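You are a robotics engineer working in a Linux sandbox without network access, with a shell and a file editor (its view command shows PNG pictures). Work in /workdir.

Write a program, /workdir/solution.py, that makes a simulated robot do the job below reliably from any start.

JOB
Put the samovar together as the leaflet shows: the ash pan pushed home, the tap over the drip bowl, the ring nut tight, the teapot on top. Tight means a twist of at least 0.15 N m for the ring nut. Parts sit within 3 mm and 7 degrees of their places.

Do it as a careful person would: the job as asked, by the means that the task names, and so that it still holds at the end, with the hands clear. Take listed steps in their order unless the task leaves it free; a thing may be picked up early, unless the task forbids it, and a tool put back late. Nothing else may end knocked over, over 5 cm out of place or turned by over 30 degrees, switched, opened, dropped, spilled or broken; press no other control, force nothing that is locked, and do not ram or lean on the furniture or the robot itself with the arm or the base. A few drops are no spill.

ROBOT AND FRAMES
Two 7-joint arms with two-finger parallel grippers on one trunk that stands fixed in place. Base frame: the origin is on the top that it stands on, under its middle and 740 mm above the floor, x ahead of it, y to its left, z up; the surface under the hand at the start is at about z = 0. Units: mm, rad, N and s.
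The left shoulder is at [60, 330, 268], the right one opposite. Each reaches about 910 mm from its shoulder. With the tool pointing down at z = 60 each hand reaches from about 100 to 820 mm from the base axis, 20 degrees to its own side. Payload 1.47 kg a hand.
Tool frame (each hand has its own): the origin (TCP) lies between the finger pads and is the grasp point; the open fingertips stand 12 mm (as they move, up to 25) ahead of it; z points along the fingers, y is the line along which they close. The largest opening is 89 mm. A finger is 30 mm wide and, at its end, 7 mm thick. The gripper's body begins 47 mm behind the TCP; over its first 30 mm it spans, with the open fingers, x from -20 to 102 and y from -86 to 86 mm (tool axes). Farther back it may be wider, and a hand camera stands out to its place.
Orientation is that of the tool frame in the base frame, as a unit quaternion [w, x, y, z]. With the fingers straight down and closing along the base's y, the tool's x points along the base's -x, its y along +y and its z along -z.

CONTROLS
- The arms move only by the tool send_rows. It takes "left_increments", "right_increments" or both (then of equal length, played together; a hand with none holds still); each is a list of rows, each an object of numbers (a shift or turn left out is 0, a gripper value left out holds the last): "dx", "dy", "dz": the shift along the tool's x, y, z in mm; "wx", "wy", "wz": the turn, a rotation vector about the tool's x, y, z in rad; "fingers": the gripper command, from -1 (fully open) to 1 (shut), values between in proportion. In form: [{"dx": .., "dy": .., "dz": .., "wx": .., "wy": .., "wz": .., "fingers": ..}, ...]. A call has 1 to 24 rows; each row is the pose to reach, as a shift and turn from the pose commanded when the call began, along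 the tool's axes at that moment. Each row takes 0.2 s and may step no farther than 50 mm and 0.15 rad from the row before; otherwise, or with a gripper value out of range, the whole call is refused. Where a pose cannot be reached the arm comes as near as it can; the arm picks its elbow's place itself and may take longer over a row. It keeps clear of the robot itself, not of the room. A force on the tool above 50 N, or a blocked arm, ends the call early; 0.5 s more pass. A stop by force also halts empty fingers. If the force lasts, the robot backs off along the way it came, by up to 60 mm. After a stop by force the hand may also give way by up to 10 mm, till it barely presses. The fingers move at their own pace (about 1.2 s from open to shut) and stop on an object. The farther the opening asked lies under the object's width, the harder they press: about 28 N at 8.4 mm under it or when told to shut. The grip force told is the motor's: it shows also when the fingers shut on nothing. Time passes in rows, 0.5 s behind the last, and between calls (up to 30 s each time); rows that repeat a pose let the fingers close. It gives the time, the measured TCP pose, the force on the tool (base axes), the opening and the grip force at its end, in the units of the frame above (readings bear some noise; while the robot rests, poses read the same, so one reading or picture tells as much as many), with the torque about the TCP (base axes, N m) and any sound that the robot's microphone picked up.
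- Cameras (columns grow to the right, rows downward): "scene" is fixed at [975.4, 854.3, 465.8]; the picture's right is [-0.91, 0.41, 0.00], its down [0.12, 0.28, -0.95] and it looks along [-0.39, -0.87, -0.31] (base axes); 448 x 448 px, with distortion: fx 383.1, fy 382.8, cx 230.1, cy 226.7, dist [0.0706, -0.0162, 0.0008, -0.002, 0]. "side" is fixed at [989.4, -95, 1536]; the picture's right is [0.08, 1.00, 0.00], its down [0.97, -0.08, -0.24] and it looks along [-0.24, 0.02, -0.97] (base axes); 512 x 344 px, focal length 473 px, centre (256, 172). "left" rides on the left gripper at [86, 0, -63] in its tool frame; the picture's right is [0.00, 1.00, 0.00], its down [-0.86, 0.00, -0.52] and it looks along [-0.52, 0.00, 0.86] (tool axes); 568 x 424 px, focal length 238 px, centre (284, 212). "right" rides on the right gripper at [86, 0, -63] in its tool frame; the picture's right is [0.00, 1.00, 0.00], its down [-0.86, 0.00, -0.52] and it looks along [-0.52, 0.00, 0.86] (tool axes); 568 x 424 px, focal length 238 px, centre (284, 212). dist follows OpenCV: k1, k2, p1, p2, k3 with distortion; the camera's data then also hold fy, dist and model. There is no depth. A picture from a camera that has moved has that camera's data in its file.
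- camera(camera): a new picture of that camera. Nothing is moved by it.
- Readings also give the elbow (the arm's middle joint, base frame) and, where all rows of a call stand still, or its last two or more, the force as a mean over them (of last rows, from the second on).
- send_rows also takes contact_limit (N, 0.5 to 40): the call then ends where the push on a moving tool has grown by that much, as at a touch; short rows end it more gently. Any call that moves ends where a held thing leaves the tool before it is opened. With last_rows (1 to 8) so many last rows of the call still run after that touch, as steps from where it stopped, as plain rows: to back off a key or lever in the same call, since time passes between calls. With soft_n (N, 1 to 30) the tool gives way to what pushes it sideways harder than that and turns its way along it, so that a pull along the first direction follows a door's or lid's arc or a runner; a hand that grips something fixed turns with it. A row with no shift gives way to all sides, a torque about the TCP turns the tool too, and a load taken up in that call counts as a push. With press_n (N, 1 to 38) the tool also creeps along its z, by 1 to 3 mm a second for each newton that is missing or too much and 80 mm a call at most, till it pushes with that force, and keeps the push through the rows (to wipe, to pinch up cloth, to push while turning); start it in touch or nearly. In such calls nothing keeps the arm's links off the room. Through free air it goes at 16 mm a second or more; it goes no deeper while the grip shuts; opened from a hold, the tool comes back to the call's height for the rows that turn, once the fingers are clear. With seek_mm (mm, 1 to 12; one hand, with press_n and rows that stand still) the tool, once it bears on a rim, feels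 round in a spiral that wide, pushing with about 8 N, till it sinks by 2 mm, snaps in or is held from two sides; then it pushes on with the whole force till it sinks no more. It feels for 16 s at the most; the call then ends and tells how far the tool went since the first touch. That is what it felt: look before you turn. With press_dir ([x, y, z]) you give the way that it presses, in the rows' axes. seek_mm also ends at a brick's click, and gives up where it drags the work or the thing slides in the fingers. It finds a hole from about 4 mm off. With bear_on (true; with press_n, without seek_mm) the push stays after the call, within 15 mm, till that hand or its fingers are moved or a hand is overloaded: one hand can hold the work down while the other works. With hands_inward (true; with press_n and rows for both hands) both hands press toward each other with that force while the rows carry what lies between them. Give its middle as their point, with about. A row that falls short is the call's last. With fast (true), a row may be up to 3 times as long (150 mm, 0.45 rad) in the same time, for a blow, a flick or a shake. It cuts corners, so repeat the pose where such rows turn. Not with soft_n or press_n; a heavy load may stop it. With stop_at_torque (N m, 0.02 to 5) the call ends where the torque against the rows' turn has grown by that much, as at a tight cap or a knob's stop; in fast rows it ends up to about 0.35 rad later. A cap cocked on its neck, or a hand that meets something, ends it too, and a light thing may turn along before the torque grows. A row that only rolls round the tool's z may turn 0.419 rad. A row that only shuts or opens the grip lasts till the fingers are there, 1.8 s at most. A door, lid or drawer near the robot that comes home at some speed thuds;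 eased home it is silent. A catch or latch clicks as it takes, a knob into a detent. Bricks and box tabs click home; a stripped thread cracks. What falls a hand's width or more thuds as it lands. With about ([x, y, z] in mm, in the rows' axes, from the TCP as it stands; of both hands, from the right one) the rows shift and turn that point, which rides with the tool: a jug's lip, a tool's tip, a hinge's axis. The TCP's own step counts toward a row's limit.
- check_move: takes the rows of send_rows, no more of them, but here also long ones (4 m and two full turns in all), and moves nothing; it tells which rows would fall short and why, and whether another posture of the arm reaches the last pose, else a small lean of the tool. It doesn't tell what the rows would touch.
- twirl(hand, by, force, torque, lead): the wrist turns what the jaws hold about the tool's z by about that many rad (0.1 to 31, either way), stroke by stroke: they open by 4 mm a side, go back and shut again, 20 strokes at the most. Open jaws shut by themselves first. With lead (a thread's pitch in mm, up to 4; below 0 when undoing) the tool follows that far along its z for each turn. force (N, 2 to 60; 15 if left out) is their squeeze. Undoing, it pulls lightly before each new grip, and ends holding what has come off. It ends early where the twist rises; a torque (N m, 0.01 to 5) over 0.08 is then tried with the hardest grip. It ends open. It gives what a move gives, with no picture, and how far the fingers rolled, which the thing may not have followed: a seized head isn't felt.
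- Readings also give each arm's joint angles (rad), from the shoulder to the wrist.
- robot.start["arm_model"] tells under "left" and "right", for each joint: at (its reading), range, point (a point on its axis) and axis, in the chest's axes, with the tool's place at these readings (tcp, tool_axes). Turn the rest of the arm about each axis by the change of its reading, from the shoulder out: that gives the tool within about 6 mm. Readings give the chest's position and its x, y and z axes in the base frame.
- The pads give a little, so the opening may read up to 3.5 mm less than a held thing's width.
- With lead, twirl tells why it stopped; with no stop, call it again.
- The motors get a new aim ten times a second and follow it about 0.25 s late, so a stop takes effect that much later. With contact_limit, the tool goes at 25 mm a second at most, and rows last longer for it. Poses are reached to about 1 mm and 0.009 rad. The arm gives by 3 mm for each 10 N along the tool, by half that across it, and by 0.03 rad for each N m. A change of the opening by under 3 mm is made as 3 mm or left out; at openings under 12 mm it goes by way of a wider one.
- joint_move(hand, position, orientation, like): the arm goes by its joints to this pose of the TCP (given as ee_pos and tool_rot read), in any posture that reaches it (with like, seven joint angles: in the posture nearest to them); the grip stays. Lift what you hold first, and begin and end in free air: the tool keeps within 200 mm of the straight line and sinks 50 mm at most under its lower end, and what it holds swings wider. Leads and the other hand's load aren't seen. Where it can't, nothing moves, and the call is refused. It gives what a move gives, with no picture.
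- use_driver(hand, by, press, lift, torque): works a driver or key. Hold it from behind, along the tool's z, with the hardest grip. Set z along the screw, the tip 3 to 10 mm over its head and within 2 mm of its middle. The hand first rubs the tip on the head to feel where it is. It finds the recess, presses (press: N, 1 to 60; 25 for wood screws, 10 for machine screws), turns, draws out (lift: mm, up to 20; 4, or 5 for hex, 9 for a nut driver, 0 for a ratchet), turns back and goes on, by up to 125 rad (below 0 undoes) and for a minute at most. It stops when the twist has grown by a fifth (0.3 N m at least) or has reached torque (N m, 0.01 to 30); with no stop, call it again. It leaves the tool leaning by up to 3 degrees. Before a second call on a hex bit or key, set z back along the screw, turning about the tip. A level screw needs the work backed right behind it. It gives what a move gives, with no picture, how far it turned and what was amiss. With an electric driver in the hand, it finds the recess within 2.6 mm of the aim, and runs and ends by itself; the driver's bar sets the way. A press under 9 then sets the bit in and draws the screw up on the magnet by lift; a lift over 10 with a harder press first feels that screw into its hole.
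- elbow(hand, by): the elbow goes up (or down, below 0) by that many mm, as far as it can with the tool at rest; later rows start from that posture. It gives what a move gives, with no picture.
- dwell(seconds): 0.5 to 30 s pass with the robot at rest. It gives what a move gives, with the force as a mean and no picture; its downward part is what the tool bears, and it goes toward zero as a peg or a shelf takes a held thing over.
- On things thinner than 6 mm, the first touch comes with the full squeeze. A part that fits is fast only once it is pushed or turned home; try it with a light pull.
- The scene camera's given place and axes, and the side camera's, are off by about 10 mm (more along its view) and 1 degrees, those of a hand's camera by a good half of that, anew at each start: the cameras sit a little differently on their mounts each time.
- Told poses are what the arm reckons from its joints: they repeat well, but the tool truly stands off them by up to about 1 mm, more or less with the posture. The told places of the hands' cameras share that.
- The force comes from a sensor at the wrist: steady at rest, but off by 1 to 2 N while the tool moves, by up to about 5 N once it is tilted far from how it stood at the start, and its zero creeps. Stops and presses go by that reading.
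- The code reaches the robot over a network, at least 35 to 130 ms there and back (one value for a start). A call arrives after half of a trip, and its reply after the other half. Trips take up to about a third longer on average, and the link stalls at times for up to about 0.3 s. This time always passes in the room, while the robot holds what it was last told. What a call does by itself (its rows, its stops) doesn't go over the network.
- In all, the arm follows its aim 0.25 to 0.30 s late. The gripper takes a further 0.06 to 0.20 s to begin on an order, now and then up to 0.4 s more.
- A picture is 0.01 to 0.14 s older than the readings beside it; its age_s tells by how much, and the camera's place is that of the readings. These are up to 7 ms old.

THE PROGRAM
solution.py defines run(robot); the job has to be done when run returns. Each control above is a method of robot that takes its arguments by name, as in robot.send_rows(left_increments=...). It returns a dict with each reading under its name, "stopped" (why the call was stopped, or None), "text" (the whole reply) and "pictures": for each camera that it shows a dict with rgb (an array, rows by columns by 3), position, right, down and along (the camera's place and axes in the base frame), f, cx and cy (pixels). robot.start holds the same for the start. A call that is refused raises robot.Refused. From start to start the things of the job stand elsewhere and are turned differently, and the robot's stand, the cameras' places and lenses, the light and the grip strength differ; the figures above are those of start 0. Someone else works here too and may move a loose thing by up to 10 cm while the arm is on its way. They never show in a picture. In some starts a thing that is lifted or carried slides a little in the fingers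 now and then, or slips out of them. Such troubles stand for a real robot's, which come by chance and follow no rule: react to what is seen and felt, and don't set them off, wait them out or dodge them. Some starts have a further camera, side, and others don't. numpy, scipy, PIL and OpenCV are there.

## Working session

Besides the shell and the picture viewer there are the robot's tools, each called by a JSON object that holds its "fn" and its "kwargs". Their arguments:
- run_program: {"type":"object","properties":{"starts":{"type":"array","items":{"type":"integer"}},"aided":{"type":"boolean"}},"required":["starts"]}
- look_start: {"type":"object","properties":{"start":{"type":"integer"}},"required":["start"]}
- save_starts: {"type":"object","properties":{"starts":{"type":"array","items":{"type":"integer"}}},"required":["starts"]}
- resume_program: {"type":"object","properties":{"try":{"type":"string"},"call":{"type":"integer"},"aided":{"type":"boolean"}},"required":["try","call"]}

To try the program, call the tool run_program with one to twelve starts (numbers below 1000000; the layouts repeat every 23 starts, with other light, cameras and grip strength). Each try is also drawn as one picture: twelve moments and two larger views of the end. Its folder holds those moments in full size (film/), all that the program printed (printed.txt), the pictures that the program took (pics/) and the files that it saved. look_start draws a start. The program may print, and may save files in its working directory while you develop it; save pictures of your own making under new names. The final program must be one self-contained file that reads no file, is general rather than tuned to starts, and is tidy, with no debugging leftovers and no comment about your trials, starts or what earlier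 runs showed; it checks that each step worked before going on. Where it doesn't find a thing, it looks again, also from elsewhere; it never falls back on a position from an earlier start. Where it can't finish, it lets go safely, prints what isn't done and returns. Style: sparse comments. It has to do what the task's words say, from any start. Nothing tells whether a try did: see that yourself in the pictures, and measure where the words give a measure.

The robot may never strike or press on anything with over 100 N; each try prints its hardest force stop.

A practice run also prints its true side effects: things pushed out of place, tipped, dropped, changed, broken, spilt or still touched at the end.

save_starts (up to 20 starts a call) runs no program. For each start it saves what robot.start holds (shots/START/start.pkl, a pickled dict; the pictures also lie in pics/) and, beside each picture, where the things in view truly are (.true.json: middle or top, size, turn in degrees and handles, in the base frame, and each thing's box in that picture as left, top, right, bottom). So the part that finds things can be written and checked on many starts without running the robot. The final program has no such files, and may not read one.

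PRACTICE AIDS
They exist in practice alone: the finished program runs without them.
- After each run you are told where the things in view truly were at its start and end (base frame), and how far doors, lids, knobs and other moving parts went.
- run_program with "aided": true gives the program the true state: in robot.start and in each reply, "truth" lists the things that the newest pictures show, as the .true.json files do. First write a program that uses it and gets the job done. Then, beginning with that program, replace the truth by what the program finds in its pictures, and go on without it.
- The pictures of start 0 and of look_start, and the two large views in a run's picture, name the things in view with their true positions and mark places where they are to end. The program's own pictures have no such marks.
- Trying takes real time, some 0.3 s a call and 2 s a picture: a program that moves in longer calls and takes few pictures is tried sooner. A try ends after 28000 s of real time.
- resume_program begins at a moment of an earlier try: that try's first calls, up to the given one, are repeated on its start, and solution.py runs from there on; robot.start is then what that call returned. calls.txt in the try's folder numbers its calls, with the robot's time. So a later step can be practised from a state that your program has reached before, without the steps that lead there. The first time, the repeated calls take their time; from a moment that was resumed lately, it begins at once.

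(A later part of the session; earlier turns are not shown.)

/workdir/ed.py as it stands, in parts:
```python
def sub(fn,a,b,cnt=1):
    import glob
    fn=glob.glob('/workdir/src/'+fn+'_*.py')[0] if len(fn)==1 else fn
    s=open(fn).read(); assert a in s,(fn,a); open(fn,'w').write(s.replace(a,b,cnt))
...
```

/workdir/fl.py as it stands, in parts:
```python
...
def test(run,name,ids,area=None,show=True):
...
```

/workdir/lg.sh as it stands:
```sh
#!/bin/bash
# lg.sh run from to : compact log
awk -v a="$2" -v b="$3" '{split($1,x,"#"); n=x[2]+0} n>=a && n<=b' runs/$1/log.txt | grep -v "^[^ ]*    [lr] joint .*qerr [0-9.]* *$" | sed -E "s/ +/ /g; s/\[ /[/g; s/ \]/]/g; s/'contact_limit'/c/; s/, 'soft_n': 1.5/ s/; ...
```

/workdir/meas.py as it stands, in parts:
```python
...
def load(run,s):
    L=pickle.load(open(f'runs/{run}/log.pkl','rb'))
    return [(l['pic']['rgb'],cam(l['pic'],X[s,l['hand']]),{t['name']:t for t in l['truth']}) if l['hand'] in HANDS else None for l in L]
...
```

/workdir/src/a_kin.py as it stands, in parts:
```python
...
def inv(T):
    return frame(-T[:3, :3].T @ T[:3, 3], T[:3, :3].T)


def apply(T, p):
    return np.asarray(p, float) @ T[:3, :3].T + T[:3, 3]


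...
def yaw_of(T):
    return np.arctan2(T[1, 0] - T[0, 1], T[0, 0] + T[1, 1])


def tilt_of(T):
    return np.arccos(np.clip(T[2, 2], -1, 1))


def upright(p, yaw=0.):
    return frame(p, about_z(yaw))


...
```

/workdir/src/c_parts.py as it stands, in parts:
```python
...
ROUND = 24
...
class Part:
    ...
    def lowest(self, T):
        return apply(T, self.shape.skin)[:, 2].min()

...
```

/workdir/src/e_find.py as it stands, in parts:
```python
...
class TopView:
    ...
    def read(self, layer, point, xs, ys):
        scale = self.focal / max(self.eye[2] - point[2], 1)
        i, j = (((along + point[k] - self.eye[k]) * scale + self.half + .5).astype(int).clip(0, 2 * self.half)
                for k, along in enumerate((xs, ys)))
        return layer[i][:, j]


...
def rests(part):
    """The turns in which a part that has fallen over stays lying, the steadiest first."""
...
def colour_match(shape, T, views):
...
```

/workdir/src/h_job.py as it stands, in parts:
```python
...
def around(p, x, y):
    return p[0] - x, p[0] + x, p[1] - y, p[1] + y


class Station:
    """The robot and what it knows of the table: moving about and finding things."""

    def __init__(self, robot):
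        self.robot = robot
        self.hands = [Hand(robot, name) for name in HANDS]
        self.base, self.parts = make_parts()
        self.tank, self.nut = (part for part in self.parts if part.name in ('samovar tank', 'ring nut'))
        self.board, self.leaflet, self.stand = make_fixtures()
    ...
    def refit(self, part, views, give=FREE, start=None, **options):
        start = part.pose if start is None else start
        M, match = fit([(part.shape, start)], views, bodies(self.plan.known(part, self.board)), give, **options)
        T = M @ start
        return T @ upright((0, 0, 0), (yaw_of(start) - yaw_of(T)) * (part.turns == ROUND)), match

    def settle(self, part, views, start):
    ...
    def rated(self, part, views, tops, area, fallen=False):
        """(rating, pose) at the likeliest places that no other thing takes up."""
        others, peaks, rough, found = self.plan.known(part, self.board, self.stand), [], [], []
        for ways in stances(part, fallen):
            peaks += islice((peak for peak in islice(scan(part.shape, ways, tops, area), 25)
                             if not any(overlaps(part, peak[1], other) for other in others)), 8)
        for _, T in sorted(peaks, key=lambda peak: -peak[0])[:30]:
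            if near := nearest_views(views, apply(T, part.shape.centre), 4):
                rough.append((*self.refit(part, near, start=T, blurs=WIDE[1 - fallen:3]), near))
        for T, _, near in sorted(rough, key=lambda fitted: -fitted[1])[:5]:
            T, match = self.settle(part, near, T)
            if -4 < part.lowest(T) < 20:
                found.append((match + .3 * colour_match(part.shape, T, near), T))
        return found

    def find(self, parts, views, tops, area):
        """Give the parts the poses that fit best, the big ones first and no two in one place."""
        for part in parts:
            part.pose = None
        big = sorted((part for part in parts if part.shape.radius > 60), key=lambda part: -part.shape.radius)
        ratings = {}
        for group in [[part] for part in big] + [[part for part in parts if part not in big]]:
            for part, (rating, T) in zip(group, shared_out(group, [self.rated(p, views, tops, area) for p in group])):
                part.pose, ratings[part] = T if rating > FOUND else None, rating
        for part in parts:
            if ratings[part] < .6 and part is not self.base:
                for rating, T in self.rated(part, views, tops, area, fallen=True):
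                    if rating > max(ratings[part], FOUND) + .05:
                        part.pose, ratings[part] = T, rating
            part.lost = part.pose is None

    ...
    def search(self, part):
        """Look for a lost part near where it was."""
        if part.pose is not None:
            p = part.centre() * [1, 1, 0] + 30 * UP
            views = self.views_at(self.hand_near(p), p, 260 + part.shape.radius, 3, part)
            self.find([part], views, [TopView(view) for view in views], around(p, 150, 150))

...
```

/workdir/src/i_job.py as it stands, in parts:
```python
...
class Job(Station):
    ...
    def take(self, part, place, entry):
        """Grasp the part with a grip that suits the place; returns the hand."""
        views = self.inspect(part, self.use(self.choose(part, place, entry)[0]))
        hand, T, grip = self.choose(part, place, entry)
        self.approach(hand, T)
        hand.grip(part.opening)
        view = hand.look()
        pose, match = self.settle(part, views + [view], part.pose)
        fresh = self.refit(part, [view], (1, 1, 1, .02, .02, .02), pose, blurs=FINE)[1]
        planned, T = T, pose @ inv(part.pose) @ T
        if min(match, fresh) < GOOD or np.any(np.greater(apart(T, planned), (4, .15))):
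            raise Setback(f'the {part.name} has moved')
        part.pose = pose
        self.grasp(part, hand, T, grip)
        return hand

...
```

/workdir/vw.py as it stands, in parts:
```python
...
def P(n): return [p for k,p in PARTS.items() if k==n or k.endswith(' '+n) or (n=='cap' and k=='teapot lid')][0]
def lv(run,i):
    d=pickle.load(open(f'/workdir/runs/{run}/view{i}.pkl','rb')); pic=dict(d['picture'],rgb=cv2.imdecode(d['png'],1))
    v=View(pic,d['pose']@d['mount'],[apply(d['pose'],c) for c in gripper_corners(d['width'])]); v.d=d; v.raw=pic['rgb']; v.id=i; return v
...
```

```bash
cd /workdir; ./lg.sh 025_start7016 65 111 200 | head -90; ./lg.sh 025_start7018 101 117 200
```

```text
130s#65 find tank lid [538.9 223. 43.8] tilt 177 err [-0.5 0.7 1.9] tilt 176.6/180 yaw 67.2
130s#65 set_aside tank lid 
130s#65 take tank lid 
154s#66 inspect tank lid right 
161s#72 settle tank lid [39, 40] m=0.57 [540.8 223.4 43.] err [1.3 0.5 1.] tilt 177.9/180 yaw -12.8
175s#77 l [0 0 0] at [487.8 270.7 92.5] F [1.3 -0.6 -1.4] w 60.4 0.0 
175s#78 settle tank lid [39, 40, 41] m=0.54 [540.4 223.2 42.1] err [1.2 -0. 0.1] tilt 178.9/180 yaw 62.0
175s#78 fit tank lid [41] m=0.62 [539.4 222.4 40.8] err [0.6 -0.5 -1.2] tilt 179.2/180 yaw 33.1
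175s#78 SETBACK take the tank lid has moved
175s#78 SETBACK rescue the tank lid has moved
175s#78 set_aside tank lid 
175s#78 take tank lid 
175s#78 inspect tank lid left 
193s#83 settle tank lid [42, 43] m=0.57 [538.8 223.4 42.] err [-0. 0.4 -0.] tilt 179.2/180 yaw 20.9
205s#87 r [0 0 0] at [469.7 197.8 87.7] F [-0.1 -0.6 -1.3] w 60.0 0.1 
205s#88 settle tank lid [42, 43, 44] m=0.51 [540.2 223.1 40.8] err [0.6 1. -1.2] tilt 175.8/180 yaw 85.3
205s#88 fit tank lid [44] m=0.59 [540.2 222.7 39.1] err [0.9 0.4 -2.8] tilt 177.0/180 yaw 65.5
205s#88 grasp tank lid right 
209s#89 r [-0.3 5.6 32.] {c: 8} at [488.5 214. 67.7] F [-0.1 -0.8 -1.4] w 60.0 0.1 
212s#90 r [0. -0.2 35.8] {c: 6} at [501.3 239. 44.9] F [0.1 -0.9 -1.2] w 60.0 0.0 
213s#91 r [0 0 0] at [503.1 240. 52.2] F [-0.9 -1.7 5.3] w 41.4 20.9 
215s#92 r [11.7 -1. -9.3] at [502.3 239.2 63.1] F [0.2 -1.7 1.6] w 32.3 4.7 
216s#93 r [0 0 0] at [501.3 239.3 60.5] F [-0.2 -0.8 -1.5] w 56.2 0.2 
218s#94 r [0. 0. -25.] at [492.4 221.7 75.9] F [0. -0.6 -1.8] w 56.2 0.1 
219s#95 r [-0. -0. -45.] at [475.4 191. 103.7] F [0. -0.7 -1.6] w 56.2 0.2 
219s#95 SETBACK set_aside the tank lid slipped out
219s#95 SETBACK rescue the tank lid slipped out
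219s#95 locate tank lid 
219s#95 search tank lid 
233s#103 find tank lid [542.5 228.3 42.4] tilt 177 err [0.2 1. 0.4] tilt 176.6/180 yaw 75.3
233s#103 set_aside tank lid 
233s#103 take tank lid 
233s#103 inspect tank lid left 
256s#107 settle tank lid [48, 49] m=0.55 [543.1 228.7 41.5] err [0.1 0.7 -0.5] tilt 180.0/180 yaw 64.8
265s#110 l [0 0 0] at [488. 276.4 89.] F [1.5 -0.8 -1.8] w 60.0 0.0 
265s#111 settle tank lid [48, 49, 50] m=0.53 [543.4 227.6 41.5] err [0.3 -0.3 -0.5] tilt 179.6/180 yaw -13.4
265s#111 fit tank lid [50] m=0.63 [542.9 227.2 40.6] err [0.1 -0.8 -1.4] tilt 179.1/180 yaw -35.9
265s#111 SETBACK take the tank lid has moved
265s#111 SETBACK rescue the tank lid has moved
265s#111 RESULT FAIL tank lid the tank lid has moved {'name': 'tank lid', 'centre': [543.0, 228.0, 27.0], 'size': [130.0, 130.0, 30.0], 'yaw': 37.0, 'tilt': 180, 'foot_top_z': [12.0, 42.0]}
265s#111 take infuser 
191s#101 find infuser [582.7 235.6 31.2] tilt 79 err [0.9 0.4 -0.5] tilt 79.2/80
191s#101 take infuser 
191s#101 inspect infuser left 
206s#106 settle infuser [46, 47] m=0.51 [581.9 234.4 31.8] err [0.1 -0.9 -0.2] tilt 80.0/80
210s#108 l [0 0 0] at [614.5 346.2 88.4] F [-1.3 -1.3 0.5] w 76.5 0.0 
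210s#109 settle infuser [46, 47, 48] m=0.52 [581.5 234.6 31.7] err [-0.1 -0.7 -0.2] tilt 79.9/80
210s#109 fit infuser [48] m=0.54 [580.9 234.4 32.2] err [-0.6 -0.9 0.2] tilt 79.8/80
210s#109 SETBACK take the infuser has moved
210s#109 SETBACK rescue the infuser has moved
210s#109 take infuser 
210s#109 inspect infuser left 
220s#114 settle infuser [49, 50] m=0.48 [580.9 234.6 31.9] err [-0.4 -0.8 -0.1] tilt 80.0/80
224s#116 l [0 0 0] at [617.3 345. 88.6] F [-1.4 -1.6 0.5] w 76.5 0.1 
224s#117 settle infuser [49, 50, 51] m=0.50 [581.4 234.3 31.8] err [-0.2 -1. -0.2] tilt 79.9/80
224s#117 fit infuser [51] m=0.55 [581.4 234.3 32.4] err [-0.2 -1. 0.5] tilt 79.7/80
224s#117 SETBACK take the infuser has moved
224s#117 SETBACK rescue the infuser has moved
224s#117 RESULT FAIL infuser the infuser has moved {'name': 'tea infuser', 'centre': [588.0, 257.0, 36.0], 'size': [54.0, 54.0, 46.0], 'yaw': 63.0, 'tilt': 80, 'foot_top_z': [5.0, 68.0]}
224s#117 take crown 
```

```bash
cd /workdir; cat src/e_find.py; sed -n 108,135p src/i_job.py
```

```text
# ---------------------------------------------------------------- searching

DIRECTIONS = 8
GRID = 3.5
BYTE = 250


class TopView:
    """A view turned to look straight down, as layers of edge directions and colours; rows run along x."""
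    half = 230

    def __init__(self, view):
        self.eye, self.focal = view.eye, view.focal
        slope = np.arange(-self.half, self.half + 1) / view.focal
        rays = np.stack([*np.meshgrid(slope, slope, indexing='ij'), np.full((len(slope),) * 2, -1)], -1)
        rgb, shown = view.colours(view.eye + 100 * rays), view.shows(view.eye + 100 * rays)
        weight = np.float32(shown * (1 - norm(rays[..., :2], axis=2) / slope[-1]).clip(0, .5))
        tensor, tone = edge_tensor(rgb, shown), tones(rgb)

        def packed(layer, levelled):
            return np.int8(np.round(BYTE * weight * (layer - levelled * blur(layer, 14))))

        self.weight = np.int8(BYTE * weight)
        self.layers = {name: packed(likeness(tone, name), .3) for name in COLOURS}
        for k in range(DIRECTIONS):
            a = np.pi * k / DIRECTIONS
            edge = edginess(contrast(tensor, np.float32([np.cos(a), -np.sin(a)])))
            self.layers[k] = packed(blur(cv2.dilate(edge, np.ones((3, 3))), .7), .8)

    def read(self, layer, point, xs, ys):
        scale = self.focal / max(self.eye[2] - point[2], 1)
        i, j = (((along + point[k] - self.eye[k]) * scale + self.half + .5).astype(int).clip(0, 2 * self.half)
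                for k, along in enumerate((xs, ys)))
        return layer[i][:, j]


def thinned(items, count):
    return np.random.default_rng(0).permutation(len(items))[:count]


def marks(shape, T):
    """Points of the shape seen from above, each with the layer it should show in and its weight."""
    eye = apply(inv(T), apply(T, shape.centre) + 500 * UP)
    p, tangent, weight = shape.outline(eye, max(2, shape.radius / 10))
    tangent = tangent @ T[:3, :3].T
    k = np.round(np.arctan2(tangent[:, 1], tangent[:, 0]) / np.pi * DIRECTIONS).astype(int) % DIRECTIONS
    edges = thinned(p, 60)
    top = np.flatnonzero(shape.facing @ T[2, :3] > .3)
    top = top[~shape.hides(shape.skin[top] + .5 * shape.facing[top], eye)]
    top = top[thinned(top, 20)]
    return ([(apply(T, p[i]), k[i], weight[i] / weight[edges].sum()) for i in edges]
            + [(apply(T, shape.skin[i]), shape.material[i], .4 / len(top)) for i in top])


def scan(shape, stances, tops, area):
    """Slide each stance over the area (x from, x to, y from, y to); yields the poses that stand out, best first."""
    xs, ys = np.arange(*area[:2], GRID), np.arange(*area[2:], GRID)
    best, which = np.zeros((len(xs), len(ys))), np.zeros((len(xs), len(ys)), int)
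    for n, T in enumerate(stances):
        score, seen, spots = 0 * best, 0 * best + .4 * BYTE, marks(shape, T)
        for top in tops:
            near = tuple(slice(*np.searchsorted(along, top.eye[k] + np.array([-1, 1]) * (top.eye[2] + shape.radius)))
                         for k, along in enumerate((xs, ys)))
            x, y = xs[near[0]], ys[near[1]]
            score[near] += sum(np.float32(w) * top.read(top.layers[key], p, x, y) for p, key, w in spots)
            seen[near] += np.mean([top.read(top.weight, p, x, y) for p, *_ in spots[::8]], 0)
        which[score / seen > best] = n
        best = np.maximum(best, score / seen)
    while best.max() > 0:
        i, j = np.unravel_index(best.argmax(), best.shape)
        yield best[i, j], shifted(stances[which[i, j]], [xs[i], ys[j], 0])
        best[np.hypot(xs[:, None] - xs[i], ys - ys[j]) < 8 + shape.radius / 4] = 0


def resting(shape, R, floor):
    """The shape turned by R, with its middle over the origin and its lowest point on the floor."""
    return frame([*-(R @ shape.centre)[:2], floor - (shape.skin @ R[2]).min()], R)


def rests(part):
    """The turns in which a part that has fallen over stays lying, the steadiest first."""
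    hull, middle, found = ConvexHull(part.shape.skin).equations, part.shape.skin.mean(0), [-UP]
    height = -hull @ [*middle, 1]
    outside = ((middle + height[:, None] * hull[:, :3]) @ hull[:, :3].T + hull[:, 3]).max(1)
    for k in np.argsort(outside + height / 1000)[:(outside < part.shape.radius / 150).sum()]:
        if (part.twins(np.eye(4), part.turns)[:, :3, :3] @ hull[k, :3] @ np.transpose(found)).max() < .94:
            found.append(hull[k, :3])
    return [about_y(np.arccos(-down[2])) @ about_z(-np.arctan2(down[1], down[0])) for down in found[1:]]


def stances(part, fallen=False):
    """Groups of ways in which a part may stand on the board or lean over its edge; or else lie."""
    if fallen:
        return [[resting(part.shape, about_z(a) @ R, 12) for a in np.arange(20) * np.pi / 10] for R in rests(part)]
    yaws = [about_z(a) for a in np.arange(0, 2 * np.pi / part.turns, np.pi / 12)]
    leans = [turn(ring_points(.45, 0, k * np.pi / 2)) for k in range(4 * (part.turns == ROUND))]
    return [[resting(part.shape, R, 12) for R in yaws] + [resting(part.shape, R, 0) for R in leans]]


def variants(part, T, board):
    """The ways a part may stand on, beside or over the board's edge, or turned round, with its top where T has it."""
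    if tilt_of(T) > FALLEN:
        c, nods = apply(T, part.shape.centre), .2 * np.r_[np.eye(3), -np.eye(3)]
        return ([T @ upright((0, 0, 0), k * np.pi / 4) for k in range(1, 8 // part.turns)]
                + [frame(c, turn(nod)) @ frame(-c) @ T for nod in nods])
    shape, middle = part.shape, apply(inv(board.pose) @ T, part.shape.centre)[:2]
    outside = abs(middle) - board.shape.bounds[1, :2]
    k = outside.argmax()
    hinge, top = np.cross(UP, board.pose[:3, k] * np.sign(middle[k])), [*shape.centre[:2], shape.bounds[1, 2]]
    inner, outer = outside[k] < -.6 * shape.radius, outside[k] > .8 * shape.radius
    ways = [(0, 12)] if inner else [(0, 0)] if outer else [(0, 12), (0, 0), (.25, 0), (.55, 0)]
    ways = [resting(shape, turn(lean * hinge) @ about_z(yaw_of(T)), floor) for lean, floor in ways]
    ways = [shifted(W, (apply(T, top) - apply(W, top)) * [1, 1, 0]) for W in ways]
    return ways + [W @ upright((0, 0, 0), np.pi) for W in ways if part.turns == 1]


def overlaps(part, T, other):
    """Whether the part at T would be in, over or under the other thing."""
    p = apply(inv(other.pose) @ T, part.balls[:, :3])
    eyes = apply(inv(other.pose), apply(T, part.shape.centre) + [2000 * UP, -2000 * UP])
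    return np.mean(other.shape.hides(p, eyes[0]) | other.shape.hides(p, eyes[1])) > .3


def nearest_views(views, p, count):
    seeing = [view for view in views if view.shows(p + 15 * np.r_[np.eye(3), -np.eye(3)]).all()]
    return sorted(seeing, key=lambda view: norm((view.eye - p) * [1, 1, .5]))[:count]


def colour_match(shape, T, views):
    found = [0]
    for view in views:
        eye = apply(inv(T), view.eye)
        k = np.flatnonzero((unit(eye - shape.skin) * shape.facing).sum(1) > .4)
        k = k[thinned(k, 150)]
        k = k[~shape.hides(shape.skin[k] + .5 * shape.facing[k], eye) & view.shows(apply(T, shape.skin[k]))]
        tone = tones(view.colours(apply(T, shape.skin[k]))) if len(k) else []
        found += [likeness(t, material) for t, material in zip(tone, shape.material[k])]
    return np.mean(found)


def shared_out(parts, found):
    """For each part one of its (rating, pose) pairs, such that no place is given twice and the sum is greatest."""
    places, offers = [], {}
    for i, part in enumerate(parts):
        for rating, T in sorted(found[i], key=lambda offer: offer[0]):
            p = apply(T, part.shape.centre)
            j = next((j for j, place in enumerate(places) if norm(place - p) < 28), len(places))
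            places += [p] * (j == len(places))
            offers[i, j] = rating, T
    table = np.zeros((len(parts), len(parts) + len(places)))
    for key, (rating, _) in offers.items():
        table[key] = rating
    return [offers.get(key, (0, None)) for key in zip(*linear_sum_assignment(table, maximize=True))]


def like_spots(views):
    """For spots that two views show alike: the numbers of the views (2, n) and the sight lines in them (2, n, 3)."""
    features, found = [view.features() for view in views], [((0, 1), (UP, UP))]
    for i, j in combinations(range(len(views)), 2):
        (rays_i, looks_i), (rays_j, looks_j) = features[i], features[j]
        if 90 < norm(views[i].eye - views[j].eye) < 500 and min(len(rays_i), len(rays_j)) > 5:
            pairs = cv2.BFMatcher(crossCheck=True).match(looks_i, looks_j)
            found += [((i, j), (rays_i[m.queryIdx], rays_j[m.trainIdx])) for m in pairs]
    return [np.swapaxes(column, 0, 1) for column in zip(*found)]


def crossings(cameras, numbers, rays):
    """Where pairs of sight lines pass each other, by how much and how far from the camera; and whether they cross."""
    (a, b), (r, s) = cameras[numbers, :3, 3], (cameras[numbers, :3, :3] @ rays[..., None])[..., 0]
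    n = np.cross(r, s)
    reach = (np.cross(b - a, s) * n).sum(1) / ((n * n).sum(1) + 1e-9)
    return a + reach[:, None] * r, (unit(n) * (b - a)).sum(1), reach, (norm(n, axis=1) > .2) & (reach > 150)


def matched_points(views):
    points, miss, _, cross = crossings(np.array([inv(view.back) for view in views]), *like_spots(views))
    return points[cross & (abs(miss) < 3)]


def sloping_sheets(points):
    """The points and the upward normal of each sloping plane over the table, the fullest first."""
    points = points[(abs(points - [450, 0, 155]) < [450, 800, 125]).all(1)]
    points = points[np.unique(points // 8, axis=0, return_index=True)[1]]
    while len(points) > 15:
        a, b, c = points[np.random.default_rng(0).integers(len(points), size=(3, 6000))]
        on = [(abs((points - p) @ n) < 4) & (norm(points - p, axis=1) < 330) & (.35 < abs(n[2]) < .85)
              for p, n in zip(a, unit(np.cross(b - a, c - a)))]
        on = max(on, key=np.sum)
        if on.sum() < 10:
            return
        n = np.linalg.svd(points[on] - points[on].mean(0), full_matrices=False)[2][2]
        yield points[on], n * np.sign(n[2])
        points = points[~on]


def leaflet_poses(shape, points, normal):
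    """Poses, standing or on its back, that put the leaflet's face into the plane of the points."""
    standing = normal[2] < .6
    R = about_z(np.arctan2(normal[1], normal[0]) + (0 if standing else np.pi))
    R = R @ about_y(np.arccos(normal[2]) * (1 if standing else -1) - rad(60))
    lateral, slope = R[:, 1], np.cross(normal, R[:, 1])
    middle = points.mean(0) + lateral * np.mean(np.percentile((points - points.mean(0)) @ lateral, [2, 98]))
    T = frame(middle - R @ [20, 0, 132], R)
    T = shifted(T, slope / slope[2] * ((0 if standing else 6) - apply(T, shape.skin)[:, 2].min() + 5))
    return [shifted(T, d * lateral) for d in range(-90, 91, 18)]

    def sight(self, part, views, focus):
        """The correction to the pose of the samovar, without the part, that these views give near `focus`."""
        group = [other for other in self.assembly() if other is not part]
        others = [other for other in self.plan.known(self.board, *group) if other is not part or part.placed]
        M, match = fit(bodies(group), views, bodies(others), STANDING, focus=focus)
        if match < .15 and part.shape.radius < 75:
            raise self.base.missed('is not where it was')
        return M if match > GOOD else np.eye(4)

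    def sight_in(self, hand, goal, entry, views):
        """The goal as the hand's camera sees it, with one more picture."""
        views.append(hand.look())
        self.check_load(hand, views[-1])
        focus = goal[:3, 3] + entry
        return levelled(self.sight(hand.load, views[-2:], focus), focus) @ goal

    def advance(self, hand, goal, way):
        """Move the load by feel toward the goal, slowly at first; returns how far short it stays."""
        part, level = hand.load, way[2] == 0
        beyond = 0 if part.drop else 3
        for reach, pace, limit in zip((12, np.inf), (1.4, 10), part.push):
            left = hand.load_pose()[:3, 3] - goal[:3, 3]
            step = min(left @ way + beyond, reach) * way + level * (reach > 12) * (left[2] - 1) * UP
            if not hand.bring(shifted(hand.load_pose(), -step), pace, contact_limit=limit, soft_n=1.5):
                break
            if left @ way + beyond <= reach:
                break
```

```bash
cd /workdir; grep -vE "^[^ ]* +([lr] |fit|sight)" runs/025_start7016/log.txt | awk '{split($1,x,"#"); n=x[2]+0} n>=156 && n<=256' | cut -c1-150; ./lg.sh 025_start7022 151 174 200; ./lg.sh 025_start7019 55 62 250
```

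```text
343s#156    find infuser [627.1  -6.8  32. ] tilt 80 err [-0.9  0.4 -0.1] tilt 80.2/80
343s#156 set_aside teapot lid (real 808 cpu 210)
343s#156 take teapot lid (real 808 cpu 210)
343s#156 inspect teapot lid left (real 810 cpu 211)
371s#161    settle teapot lid [58, 59] m=0.75 [661.    0.8  12. ] err [-0.  -0.2 -0.5] tilt 0.0/0
379s#165    settle teapot lid [58, 59, 60] m=0.69 [661.   1.  12.] err [ 0.   0.  -0.5] tilt 0.0/0
379s#165 grasp teapot lid left (real 856 cpu 214)
389s#171    held teapot lid 61 [662.8   2.   71.8] err [-0.6  0.2 -0.8] tilt 4.3/0 
389s#171 set_down left (real 875 cpu 214)
392s#174    held teapot lid 62 [455.2 126.7  41.1] err [-1.1  0.6 -0.4] tilt 0.9/4 
400s#179 inspect teapot lid left (real 896 cpu 214)
406s#184    settle teapot lid [63, 64] m=0.75 [455.9 124.7  12. ] err [-0.1 -0.3 -0.5] tilt 0.0/0
406s#184 set_aside teapot (real 914 cpu 223)
406s#184 take teapot (real 914 cpu 223)
420s#186 inspect teapot right (real 930 cpu 224)
427s#192    settle teapot [65, 66] m=0.58 [430.  -25.9  12. ] err [1.  1.1 0. ] tilt 0.0/0 yaw -0.4
437s#197    settle teapot [65, 66, 67] m=0.58 [430.  -25.6  12. ] err [1.  1.4 0. ] tilt 0.0/0 yaw -0.3
437s#197 grasp teapot right (real 956 cpu 229)
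448s#203    held teapot 68 [430.1 -26.1  72.1] err [1.  1.3 0.1] tilt 0.7/0 yaw -1.1 
448s#203 set_down right (real 976 cpu 230)
463s#207    held teapot 69 [ 576.1 -473.3   42. ] err [ 0.3  2.5 -0. ] tilt 0.5/0 yaw -0.6 
473s#212 inspect teapot right (real 1027 cpu 240)
476s#216    settle teapot [70, 71] m=0.64 [ 576.2 -475.6   12. ] err [ 0.2  1.4 -0. ] tilt 0.0/0 yaw -0.1
476s#216 inspect infuser right (real 1039 cpu 247)
491s#221    settle infuser [72, 73] m=0.50 [626.3  -5.6  32.2] err [1.2 0.5 0. ] tilt 80.4/80
491s#221 SETBACK rescue the infuser is out of reach
491s#221 set_aside teapot lid (real 1074 cpu 264)
491s#221 take teapot lid (real 1074 cpu 264)
512s#222 inspect teapot lid left (real 1095 cpu 266)
518s#227    settle teapot lid [74, 75] m=0.75 [455.9 124.9  12. ] err [-0.1 -0.1 -0.5] tilt 0.0/0
526s#231    settle teapot lid [74, 75, 76] m=0.75 [455.9 124.9  12. ] err [-0.1 -0.1 -0.5] tilt 0.0/0
526s#231 grasp teapot lid left (real 1116 cpu 268)
536s#237    held teapot lid 77 [455.1 125.5  71.7] err [-0.5  0.  -0.8] tilt 1.7/0 
536s#237 set_down left (real 1131 cpu 269)
539s#240    held teapot lid 78 [655.8 266.2  41.4] err [ 0.1  0.5 -1.1] tilt 2.2/2 
547s#245 inspect teapot lid left (real 1153 cpu 269)
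552s#249    settle teapot lid [79, 80] m=0.63 [655.5 266.   12. ] err [-0.5 -0.  -0.5] tilt 0.0/0
562s#250 inspect infuser right (real 1178 cpu 277)
570s#256    settle infuser [81, 82] m=0.52 [626.   -5.3  32.7] err [1.  0.8 0.3] tilt 81.0/80
570s#256 SETBACK rescue the infuser is out of reach
570s#256 RESULT FAIL infuser the infuser is out of reach {'name': 'tea infuser', 'centre': [614.0, -26.0, 36.0], 'size': [54.0, 54.0, 46.0], 'yaw': -1
570s#256 take crown (real 1192 cpu 279)
570s#256 inspect crown right (real 1193 cpu 280)
291s#151 find drip bowl [598.9 155.7 30.1] tilt 65 err [1.1 0.7 -0.1] tilt 65.1/65
291s#151 take drip bowl 
307s#152 inspect drip bowl right 
315s#157 settle drip bowl [56, 57] m=0.62 [597.3 155.2 29.9] err [-0.3 0.4 -0.3] tilt 64.7/65
319s#159 r [0 0 0] at [611.8 96.3 117.4] F [-0.1 0.4 0.1] w 79.5 0.0 
319s#160 settle drip bowl [56, 57, 58] m=0.66 [597.4 155.3 30.] err [-0.3 0.5 -0.2] tilt 64.9/65
319s#160 fit drip bowl [58] m=0.74 [597.4 155.7 30.1] err [-0.3 0.8 -0.2] tilt 65.3/65
319s#160 grasp drip bowl right 
322s#161 r [0.3 -0.5 35.4] {c: 8} at [610.3 108.6 83.9] F [-0.5 0.5 -0.1] w 79.5 0.1 
324s#162 r [0.1 -0.6 34.5] {c: 6} at [610.3 116.1 65.8] F [-0.3 0. 0.8] w 79.5 0.3 STOP7 Fnged by as much as was a 
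326s#163 r [0.6 0.7 -55.] at [612.9 95.6 116.2] F [-0.3 0.6 0.] w 79.5 0.0 
326s#163 SETBACK grasp the fingers met something at the drip bowl
326s#163 SETBACK rescue the fingers met something at the drip bowl
326s#163 take drip bowl 
326s#163 inspect drip bowl right 
338s#168 settle drip bowl [59, 60] m=0.58 [597.3 155.4 29.7] err [-0.4 0.7 -0.3] tilt 64.0/65
345s#170 r [0 0 0] at [612.4 98.4 117.9] F [-0.1 0.3 -0.2] w 79.5 0.1 
345s#171 settle drip bowl [59, 60, 61] m=0.63 [597.2 155.6 29.9] err [-0.4 0.8 -0.3] tilt 64.7/65
345s#171 fit drip bowl [61] m=0.74 [597.2 155.8 30.] err [-0.5 0.9 -0.3] tilt 65.1/65
345s#171 grasp drip bowl right 
348s#172 r [1. 0. 35.2] {c: 8} at [610.7 108.3 84.] F [-0.4 0.1 0.1] w 79.5 0.0 
350s#173 r [-0.9 -0.2 34.8] {c: 6} at [612.3 118.5 64.7] F [-0.4 0.4 0.2] w 79.5 0.2 STOP8 Fnged by as much as was a 
352s#174 r [1.1 2.9 -56.7] at [613.4 96.8 117.6] F [-0.5 0.2 -0.3] w 79.5 0.1 
352s#174 SETBACK grasp the fingers met something at the drip bowl
352s#174 SETBACK rescue the fingers met something at the drip bowl
352s#174 RESULT FAIL drip bowl the fingers met something at the drip bowl {'name': 'drip bowl', 'centre': [602.0, 141.0, 37.0], 'size': [58.0, 58.0, 32.0], 'yaw': 13.0, 'tilt': 65, 'foot_top_z': [0.0,
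352s#174 take teapot lid 
118s#55 REFUSED joint_move it found no way there; nothing moved {'hand': 'right', 'position': [434.53341152379824, 318.16590390018695, 171.09568982196612], 'orientation': [0.6611281405933809, 0.32664135221258017, 0.5953413592196498, 0.319035538369592
120s#56 r [3.2 -11.3 44.5] at [432.6 244.1 260.3] F [-0.4 0.1 -0.8] w 14.8 28.1 
122s#57 r [10.6 -15. 33.5] at [448.3 254.9 226.4] F [-0.4 -0.4 -0.7] w 14.8 28.0 
123s#58 r [19.4 -14.3 16.5] at [454.3 271. 202.6] F [-0.7 -0.3 -0.7] w 14.8 28.2 
125s#59 r [25.4 -10.2 0.9] at [452.3 292.9 185.8] F [-0.5 -0.5 -0.3] w 14.8 27.4 
127s#60 r [28.3 -4.8 -18.6] at [453.4 291.9 189.9] F [-0.5 -0.4 -0.5] w 14.8 27.7 STOP1 the arm was blocked (uppe 
130s#61 tumble: the arm was stopped on its way
130s#61 put_away right 
130s#61 set_down right 
```

```bash
cd /workdir; cat vw.py; cat fl.py; cat ed.py
```

```text
import glob,pickle,sys,json,os,time
for f in sorted(glob.glob('/workdir/src/[a-z]_*.py')): exec(compile(open(f).read(),f,'exec'))
np.set_printoptions(precision=1,suppress=True,linewidth=170)
TN={'samovar base':('samovar base',(42.2,0,128)),'ash pan':('ash pan',(0,16.7,17)),'drip bowl':('drip bowl',(0,0,16)),'sealing ring':('sealing ring',(0,0,4)),'samovar tank':('samovar tank',(23,0,59)),'tap key':('tap key',(0,0,26)),'tank lid':('tank lid',(0,0,15)),'ring nut':('ring nut',(0,0,9)),'crown':('samovar crown',(0,0,20)),'teapot':('small teapot',(0,0,33)),'infuser':('tea infuser',(0,0,23)),'teapot lid':('teapot lid',(0,0,21.5)),'leaflet':('samovar leaflet',(0,0,132.5))}
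def tpose(name,t,board=None):
    c=np.array(t['centre'],float); d=0
    if board is not None and t['tilt']>2:
        l=apply(inv(board),c); d=(0 if l[0]>0 else np.pi) if abs(l[0])-165>abs(l[1])-430 else np.sign(l[1])*np.pi/2
    R=turn(rad(t['tilt'])*np.array([-np.sin(d),np.cos(d),0]))@about_z(rad(t['yaw']-90))
    return frame(c-R@TN[name][1],R)
_b,_p=make_parts(); PARTS={p.name:p for p in [_b,*_p,*make_fixtures()]}
def P(n): return [p for k,p in PARTS.items() if k==n or k.endswith(' '+n) or (n=='cap' and k=='teapot lid')][0]
def lv(run,i):
    d=pickle.load(open(f'/workdir/runs/{run}/view{i}.pkl','rb')); pic=dict(d['picture'],rgb=cv2.imdecode(d['png'],1))
    v=View(pic,d['pose']@d['mount'],[apply(d['pose'],c) for c in gripper_corners(d['width'])]); v.d=d; v.raw=pic['rgb']; v.id=i; return v
def tp(v,n): p=P(n); return tpose(p.name,v.d['truth'][TN[p.name][0]])
def zoom(v,c,span,over=(),size=400,step=2.5,up=True):
    u=v.project(np.array(c,float)); k=size/(span*v.focal/apply(v.back,c)[2])
    d=v.project(np.array(c,float)+UP)-u; a=-np.pi/2-np.arctan2(d[1],d[0]) if up and norm(d)*norm(v.eye-c)/v.focal>.3 else 0
    A=k*np.array([[np.cos(a),-np.sin(a)],[np.sin(a),np.cos(a)]]); M=np.c_[A,size/2-A@u]
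    im=cv2.warpAffine((255*(v.raw/255)**.7).astype(np.uint8),M,(size,size),flags=cv2.INTER_CUBIC)
    for sh,T in over:
        p,t,w=sh.outline(apply(inv(T),v.eye),step)
        for q,b in zip(v.project(apply(T,p))@A.T+M[:,2],w): cv2.circle(im,(int(q[0]+.5),int(q[1]+.5)),1,(0,255,0) if b==1 else (0,255,255),-1)
    cv2.putText(im,str(getattr(v,'id','')),(3,14),0,.5,(255,0,255)); return im
def sheet(ims,cols=4,fn='/workdir/v/a.png'):
    cols=min(cols,len(ims)); ims=ims+[ims[0]*0]*(-len(ims)%cols); cv2.imwrite(fn,np.vstack([np.hstack(ims[i:i+cols]) for i in range(0,len(ims),cols)])[...,::-1])
SURVEYS=['008_start1016','008_start1027','008_start1030']+[os.path.basename(r) for r in sorted(glob.glob('/workdir/runs/009*'))]
def survey(run):
    views=[lv(run,i) for i in range(14 if run<'010' else 16)]; T={}
    for v in views: T.update(v.d['truth'] or {})
    for t in T.values(): t.setdefault('tilt',0)
    d=T['turkish delight box']['centre']; board=frame([d[0]+294,d[1]-285,0])
    poses={n:tpose(n,T[k[0]],board) for n,k in TN.items() if k[0] in T}; poses['board']=board
    return views,poses,T
def closeups(name,runs=None,maxd=260,loose=True):
    """(run,i,dist,elev) of logged views that show the part near"""
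    out=[]; p=P(name)
    for r in runs or sorted(glob.glob('/workdir/runs/008*')):
        r=os.path.basename(r)
        for i in range(14,400):
            f=f'/workdir/runs/{r}/view{i}.pkl'
            if not os.path.exists(f): break
            d=pickle.load(open(f,'rb')); t=(d['truth'] or {}).get(TN[p.name][0])
            if not t or t.get('tilt',0)>1 or (loose and t['centre'][2]>75): continue
            C=d['pose']@d['mount']; c=apply(inv(C),t['centre'])
            if norm(c)<maxd and abs(c[0])<.7*c[2] and -.6*c[2]<c[1]<.2*c[2] and d['load']!=p.name: out.append((r,i,round(norm(c)),round(np.degrees(np.arcsin(unit(C[:3,3]-t['centre'])[2])))))
    return out
"""fl.py run name first last : find a fallen part in logged views"""
exec(open('vw.py').read())
S=pickle.load(open('shots/0/start.pkl','rb'))
class R_: start=S
def jobat(v):
    job=Job(R_)
    for t in job.plan.things: t.pose=v.d['poses'][t.name]
    job.unseen.pose=None
    return job
def test(run,name,ids,area=None,show=True):
    vs=[lv(run,i) for i in ids]; job=jobat(vs[-1]); p=[q for q in job.parts if q.name==P(name).name][0]
    t=[v.d['truth'][TN[p.name][0]] for v in vs if TN[p.name][0] in v.d['truth']][-1]; c=np.array(t['centre'])
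    tops=[TopView(v) for v in vs]; p.pose=None; t0=time.time()
    area=around(c+[40,-30,0],150,150) if area is None else area
    for fallen in (False,True):
        for r,T in job.rated(p,vs,tops,area,fallen): print('  ',fallen,'%.2f'%r,apply(T,TN[p.name][1])-c,'tilt %.0f/%d'%(np.degrees(tilt_of(T)),t['tilt']))
    print('%.0fs'%(time.time()-t0))
    job.find([p],vs,tops,area)
    print(run,name,'NONE' if p.pose is None else apply(p.pose,TN[p.name][1])-c)
    if show and p.pose is not None: sheet([zoom(v,c,2.8*p.shape.radius,[(p.shape,p.pose)],size=330) for v in nearest_views(vs,c,4)])
    return job,p
if __name__=='__main__':
    a=sys.argv; test(a[1],a[2],range(int(a[3]),int(a[4])+1),TABLE if len(a)>5 else None)
def sub(fn,a,b,cnt=1):
    import glob
    fn=glob.glob('/workdir/src/'+fn+'_*.py')[0] if len(fn)==1 else fn
    s=open(fn).read(); assert a in s,(fn,a); open(fn,'w').write(s.replace(a,b,cnt))
def swap(fn,start,end,new):
    import glob
    fn=glob.glob('/workdir/src/'+fn+'_*.py')[0]
    s=open(fn).read(); i=s.index(start); j=s.index(end,i+1) if end else len(s); open(fn,'w').write(s[:i]+new+s[j:])
```

```bash
cd /workdir; export OMP_NUM_THREADS=1 OPENBLAS_NUM_THREADS=1; grep -vE "^[^ ]* +([lr] |sight)" runs/025_start7018/log.txt | awk '{split($1,x,"#"); n=x[2]+0} n>=298 && n<=351' | cut -c1-150; cat > t1.py <<'E'
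exec(open('vw.py').read())
for p in PARTS.values():
    if p.on: print(p.name,[round(np.degrees(np.arccos(R[2,2]))) for R in rests(p)])
E
python3 t1.py; python3 - <<'E'
import pickle
for i in range(85,105):
    d=pickle.load(open(f'/workdir/runs/025_start7018/view{i}.pkl','rb')); print(i,d['call'],end='; ')
E
```

```text
568s#298 FORCED DROP teapot lid 110
573s#302 tumble: the teapot lid was dropped
573s#302 locate teapot lid (real 1152 cpu 219)
573s#302 search teapot lid (real 1152 cpu 219)
598s#316    find teapot lid [ 588.3 -458.1   29.1] tilt 55 err [-4.3 20.9 14.4] tilt 55.1/123
598s#316 take teapot lid (real 1199 cpu 233)
598s#316 inspect teapot lid right (real 1200 cpu 234)
614s#320    settle teapot lid [92, 93] m=0.41 [ 587.9 -457.7   28.6] err [-4.7 21.  14.3] tilt 53.9/123
614s#320 SETBACK inspect the teapot lid is not where it was
614s#320 SETBACK rescue the teapot lid is not where it was
614s#320 locate teapot lid (real 1221 cpu 235)
614s#320 search teapot lid (real 1221 cpu 235)
621s#326    find teapot lid [ 587.7 -458.4   28.5] tilt 54 err [-4.7 20.3 14.2] tilt 53.7/123
621s#326 take teapot lid (real 1243 cpu 241)
621s#326 inspect teapot lid right (real 1244 cpu 242)
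632s#330    settle teapot lid [97, 98] m=0.42 [ 587.3 -458.3   28.9] err [-5.  20.6 14.4] tilt 54.5/123
636s#333    settle teapot lid [97, 98, 99] m=0.44 [ 587.4 -458.3   28.9] err [-5.  20.7 14.4] tilt 54.7/123
636s#333    fit teapot lid [99] m=0.50 [ 587.4 -458.2   29.3] err [-4.9 20.9 14.6] tilt 55.1/123
636s#333 grasp teapot lid right (real 1266 cpu 244)
646s#338 SETBACK grasp the grip missed the teapot lid
646s#338 SETBACK rescue the grip missed the teapot lid
646s#338 take teapot lid (real 1282 cpu 247)
646s#338 inspect teapot lid right (real 1282 cpu 247)
653s#342    settle teapot lid [100, 101] m=0.44 [ 587.6 -458.1   28.7] err [-5.  20.7 14.3] tilt 54.3/123
658s#346    settle teapot lid [100, 101, 102] m=0.45 [ 587.6 -458.1   29. ] err [-5.1 20.8 14.4] tilt 54.8/123
658s#346    fit teapot lid [102] m=0.50 [ 587.6 -458.1   29.3] err [-5.1 20.9 14.6] tilt 55.2/123
658s#346 grasp teapot lid right (real 1301 cpu 249)
668s#351 SETBACK grasp the grip missed the teapot lid
668s#351 SETBACK rescue the grip missed the teapot lid
668s#351 RESULT FAIL teapot lid the grip missed the teapot lid {'name': 'teapot lid', 'centre': [588.0, -462.0, 27.0], 'size': [54.0, 54.0, 43.0], 'ya
668s#351 take samovar tank (real 1314 cpu 251)
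668s#351 inspect samovar tank right (real 1315 cpu 252)
ash pan [172, 90, 90, 90, 90, 90]
drip bowl [180, 62, 119]
sealing ring [180, 90]
samovar tank [180, 54, 54, 70, 70, 70, 70, 90, 90, 90, 28, 28, 116, 116, 123, 90, 90, 128, 128, 67, 56, 56, 53, 53, 29, 29]
tap key [100, 93, 93, 85, 85]
tank lid [171, 107]
ring nut [180, 90]
crown [180, 69]
teapot [180, 131, 132, 57, 57, 131, 131, 57, 57, 57, 57, 57, 57, 51, 103, 49, 103, 104, 103, 104, 103, 86, 86, 86, 86, 131, 85, 85]
infuser [78, 180, 44, 132]
teapot lid [126]
85 270; 86 273; 87 277; 88 283; 89 308; 90 312; 91 316; 92 318; 93 320; 94 322; 95 324; 96 326; 97 328; 98 330; 99 333; 100 340; 101 342; 102 346; 103 354; 104 356; 
```

```bash
cd /workdir; export OMP_NUM_THREADS=1 OPENBLAS_NUM_THREADS=1; python3 fl.py 025_start7018 cap 89 91
```

```text
   False 0.39 [0.9 0.3 0.5] tilt 14/123
   False 0.32 [-8.2  0.8  4.5] tilt 37/123
   False 0.34 [-5.7 16.5 18.8] tilt 20/123
   False 0.27 [146.2 112.3  11.6] tilt 41/123
   False 0.31 [-104.4 -126.    -0. ] tilt 5/123
   True 0.63 [ 1.5 -0.3  1.3] tilt 121/123
   True 0.63 [ 1.5 -0.3  1.2] tilt 121/123
   True 0.36 [145.6  46.  -12.8] tilt 141/123
3s
025_start7018 cap [ 1.5 -0.3  1.3]
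```

View /workdir/v/a.png

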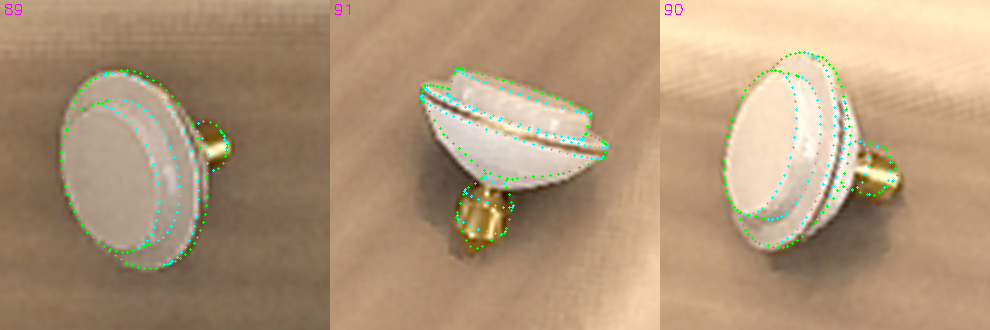

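```bash
cd /workdir; export OMP_NUM_THREADS=1 OPENBLAS_NUM_THREADS=1; cat > t1.py <<'E'
exec(open('fl.py').read().split("if __name__")[0])
def again(run,name,ids):
    v=lv(run,ids[0]); p=P(name); c=apply(v.d['poses'][p.name],p.shape.centre)
    return test(run,name,ids,around(c,150,150))
if __name__=='__main__':
    again('025_start7018','cap',[89,90,91]); again('025_start7018','cap',[94,95,96])
E
python3 t1.py; for s in 7019 7022; do python3 - <<E
import pickle
for i in range(55,135):
    try: d=pickle.load(open(f'/workdir/runs/025_start$s/view{i}.pkl','rb')); print(i,d['call'],end='; ')
    except: break
print()
E
done
```

```text
   False 0.36 [-134.8   73.5   -0.6] tilt 13/123
   False 0.39 [0.7 0.3 0.4] tilt 15/123
   False 0.36 [-135.8   73.8   -1. ] tilt 14/123
   False 0.59 [-4.3 20.9 14.4] tilt 55/123
   True 0.63 [ 1.5 -0.3  1.2] tilt 121/123
   True 0.63 [ 1.4 -0.3  1.1] tilt 121/123
   True 0.44 [146.9  37.7  -4.7] tilt 166/123
   True 0.44 [148.9  49.2 -10.1] tilt 140/123
4s
025_start7018 cap [-4.3 20.9 14.4]
   False 0.45 [ 3.1 -0.8  0.7] tilt 19/123
   False 0.37 [-8.4 -0.3  6.7] tilt 22/123
   False 0.70 [-4.7 20.3 14.2] tilt 54/123
   False 0.26 [ 89.  110.8  -1.4] tilt 41/123
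   False 0.22 [109.7 107.7  -0.3] tilt 23/123
   True 0.71 [ 0.6 -0.7 -0.5] tilt 126/123
   True 0.71 [ 0.6 -0.7 -0.7] tilt 126/123
   True 0.70 [ 0.6 -0.7 -0.5] tilt 126/123
   True 0.50 [ -0.2   1.4 -11.4] tilt 157/123
   True 0.41 [-8.  21.1 -2.9] tilt 142/123
3s
025_start7018 cap [-4.7 20.3 14.2]
55 174; 56 177; 57 179; 58 181; 59 199; 60 199; 61 199; 62 199; 63 199; 64 199; 65 199; 66 199; 67 215; 68 215; 69 215; 70 215; 71 215; 72 215; 73 215; 74 215; 75 217; 76 220; 77 238; 78 238; 79 238; 80 238; 81 238; 82 238; 83 238; 84 238; 85 254; 86 254; 87 254; 88 254; 89 254; 90 254; 91 254; 92 254; 93 257; 94 259; 95 263; 96 269; 97 278; 98 281; 99 285; 100 287; 101 290; 102 293; 103 299; 104 302; 105 305; 106 313; 107 316; 108 320; 109 326; 110 338; 111 342; 112 346; 113 349; 114 351; 115 354; 116 361; 117 363; 118 366; 119 375; 120 377; 121 381; 122 387; 123 396; 124 399; 125 402; 126 404; 127 406; 128 409; 129 415; 130 418; 131 421; 132 429; 133 431; 134 435; 
55 151; 56 155; 57 157; 58 160; 59 166; 60 168; 61 171; 62 178; 63 181; 64 183; 65 185; 66 187; 67 189; 68 191; 69 194; 70 200; 71 203; 72 211; 73 213; 74 215; 75 217; 76 222; 77 225; 78 227; 79 231; 80 234; 81 236; 82 240; 83 246; 84 253; 85 255; 86 258; 87 261; 88 264; 89 268; 90 274; 91 297; 92 300; 93 303; 94 305; 95 308; 96 312; 97 318; 98 330; 99 334; 100 342; 101 344; 102 348; 103 354; 104 357; 
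```

```bash
cd /workdir; export OMP_NUM_THREADS=1 OPENBLAS_NUM_THREADS=1; cp -r src src_025; cat > e1.py <<'E'
from ed import *
sub('h',"""        return T @ upright((0, 0, 0), (yaw_of(start) - yaw_of(T)) * (part.turns == ROUND)), match
""","""        return unspun(T, start) if part.turns == ROUND else T, match
""")
sub('h','''class Station:''','''def unspun(T, like):
    """The pose turned about its own axis to agree with `like`."""
    return T @ upright((0, 0, 0), -yaw_of(inv(like) @ T))


class Station:''')
sub('i',"""        planned, T = T, pose @ inv(part.pose) @ T
""","""        pose = unspun(pose, part.pose) if part.spins == ROUND else pose
        planned, T = T, pose @ inv(part.pose) @ T
""")
sub('h',"""            if -4 < part.lowest(T) < 20:
                found.append((match + .3 * colour_match(part.shape, T, near), T))
""","""            steady = tilt_of(T) < .6 or any(abs(tilt_of(T) - tilt_of(R)) < .2 for R in rests(part))
            if -4 < part.lowest(T) < 20:
                found.append((match + .3 * colour_match(part.shape, T, near) - .15 * (not steady), T))
""")
sub('h',"def find(self, parts, views, tops, area):","def find(self, parts, views, tops, area, enough=.6):")
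sub('h',"if ratings[part] < .6 and","if ratings[part] < enough and")
sub('h',"around(p, 150, 150))","around(p, 150, 150), enough=.8)")
E
python3 e1.py; grep -n "def tilt_of" -A3 src/*.py; grep -n "def yaw_of" -A3 src/*.py; sed -i 's/job.find(\[p\],vs,tops,area)/job.find([p],vs,tops,area,.8)/' fl.py
cat >> t1.py <<'E'
    again('025_start7019','cap',[110,111,112]); again('025_start7022','cap',[64,65,66]); again('025_start7019','pan',[146,147,148][:0] or [i for i in range(135,170) if os.path.exists(f'runs/025_start7019/view{i}.pkl') and 483<lv('025_start7019',i).d['call']<=489])
E
python3 t1.py
```

```text
src/a_kin.py:77:def tilt_of(T):
src/a_kin.py-78-    return np.arccos(np.clip(T[2, 2], -1, 1))
src/a_kin.py-79-
src/a_kin.py-80-
src/a_kin.py:73:def yaw_of(T):
src/a_kin.py-74-    return np.arctan2(T[1, 0] - T[0, 1], T[0, 0] + T[1, 1])
src/a_kin.py-75-
src/a_kin.py-76-
   False 0.36 [-134.8   73.5   -0.4] tilt 13/123
   False 0.39 [0.6 0.3 0.6] tilt 15/123
   False 0.37 [-135.5   73.7   -0.7] tilt 13/123
   False 0.44 [-4.3 20.9 14.4] tilt 55/123
   True 0.63 [ 1.4 -0.3  1.1] tilt 121/123
   True 0.64 [ 1.5 -0.3  1.3] tilt 121/123
   True 0.30 [146.8  37.8  -4.6] tilt 167/123
   True 0.30 [148.7  49.7 -10. ] tilt 139/123
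4s
025_start7018 cap [ 1.4 -0.3  1.1]
   False 0.44 [ 3.  -0.8  0.6] tilt 19/123
   False 0.37 [-8.5 -0.3  7. ] tilt 22/123
   False 0.55 [-4.7 20.4 14.3] tilt 54/123
   False 0.10 [ 89.  110.6  -2.9] tilt 41/123
   False 0.23 [109.7 107.8  -0.5] tilt 24/123
   True 0.71 [ 0.6 -0.7 -0.7] tilt 126/123
   True 0.71 [ 0.7 -0.7 -0.7] tilt 125/123
   True 0.70 [ 0.5 -0.7 -0.7] tilt 126/123
   True 0.25 [-8.1 21.4 -2.5] tilt 141/123
5s
025_start7018 cap [ 0.6 -0.7 -0.7]
   False 0.76 [-9.5 10.6 21.1] tilt 31/146
   False 0.34 [116.7  75.6   7.7] tilt 29/146
   False 0.77 [-9.5 10.6 21.1] tilt 32/146
   False 0.44 [-0.1 -4.1 11.1] tilt 22/146
   True 0.63 [-0.4 -0.2 -1.6] tilt 147/146
   True 0.63 [-0.5 -0.3 -1.9] tilt 147/146
   True 0.62 [-0.5 -0.3 -1.9] tilt 147/146
4s
025_start7019 cap [-9.5 10.6 21.1]
   False 0.34 [ -30.2 -130.2   -1.1] tilt 27/0
   False 0.28 [146.6 -45.1   2.8] tilt 37/0
   False 0.43 [ 148.5 -136.5   -1.1] tilt 34/0
   False 0.33 [150.1 -12.3  -2. ] tilt 22/0
   False 0.34 [132.6  93.2   7.1] tilt 29/0
   True 0.47 [ -24.1 -122.2    1.3] tilt 167/0
   True 0.46 [ -23.9 -122.3    1.2] tilt 167/0
   True 0.48 [ -24.1 -122.2    1.4] tilt 167/0
   True 0.46 [ -23.7 -122.5    1. ] tilt 167/0
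   True 0.37 [ -42.3 -118.2   -8.2] tilt 126/0
4s
025_start7022 cap NONE
   False 0.68 [0.3 0.8 7.5] tilt 7/171
   False 0.68 [0.3 0.8 7.4] tilt 7/171
   False 0.41 [29.5 -5.   6.4] tilt 9/171
   False 0.42 [ 6.9 30.   7.2] tilt 9/171
   False 0.40 [-7.4 14.4  4.4] tilt 5/171
   True 0.80 [-0.4  0.2  1.2] tilt 170/171
   True 0.80 [-0.4  0.2  1.2] tilt 170/171
   True 0.80 [-0.4  0.2  1.2] tilt 170/171
   True 0.40 [ 10.7 -12.3  21.4] tilt 84/171
   True 0.80 [-0.4  0.2  1.2] tilt 170/171
9s
025_start7019 pan [-0.4  0.2  1.2]
```

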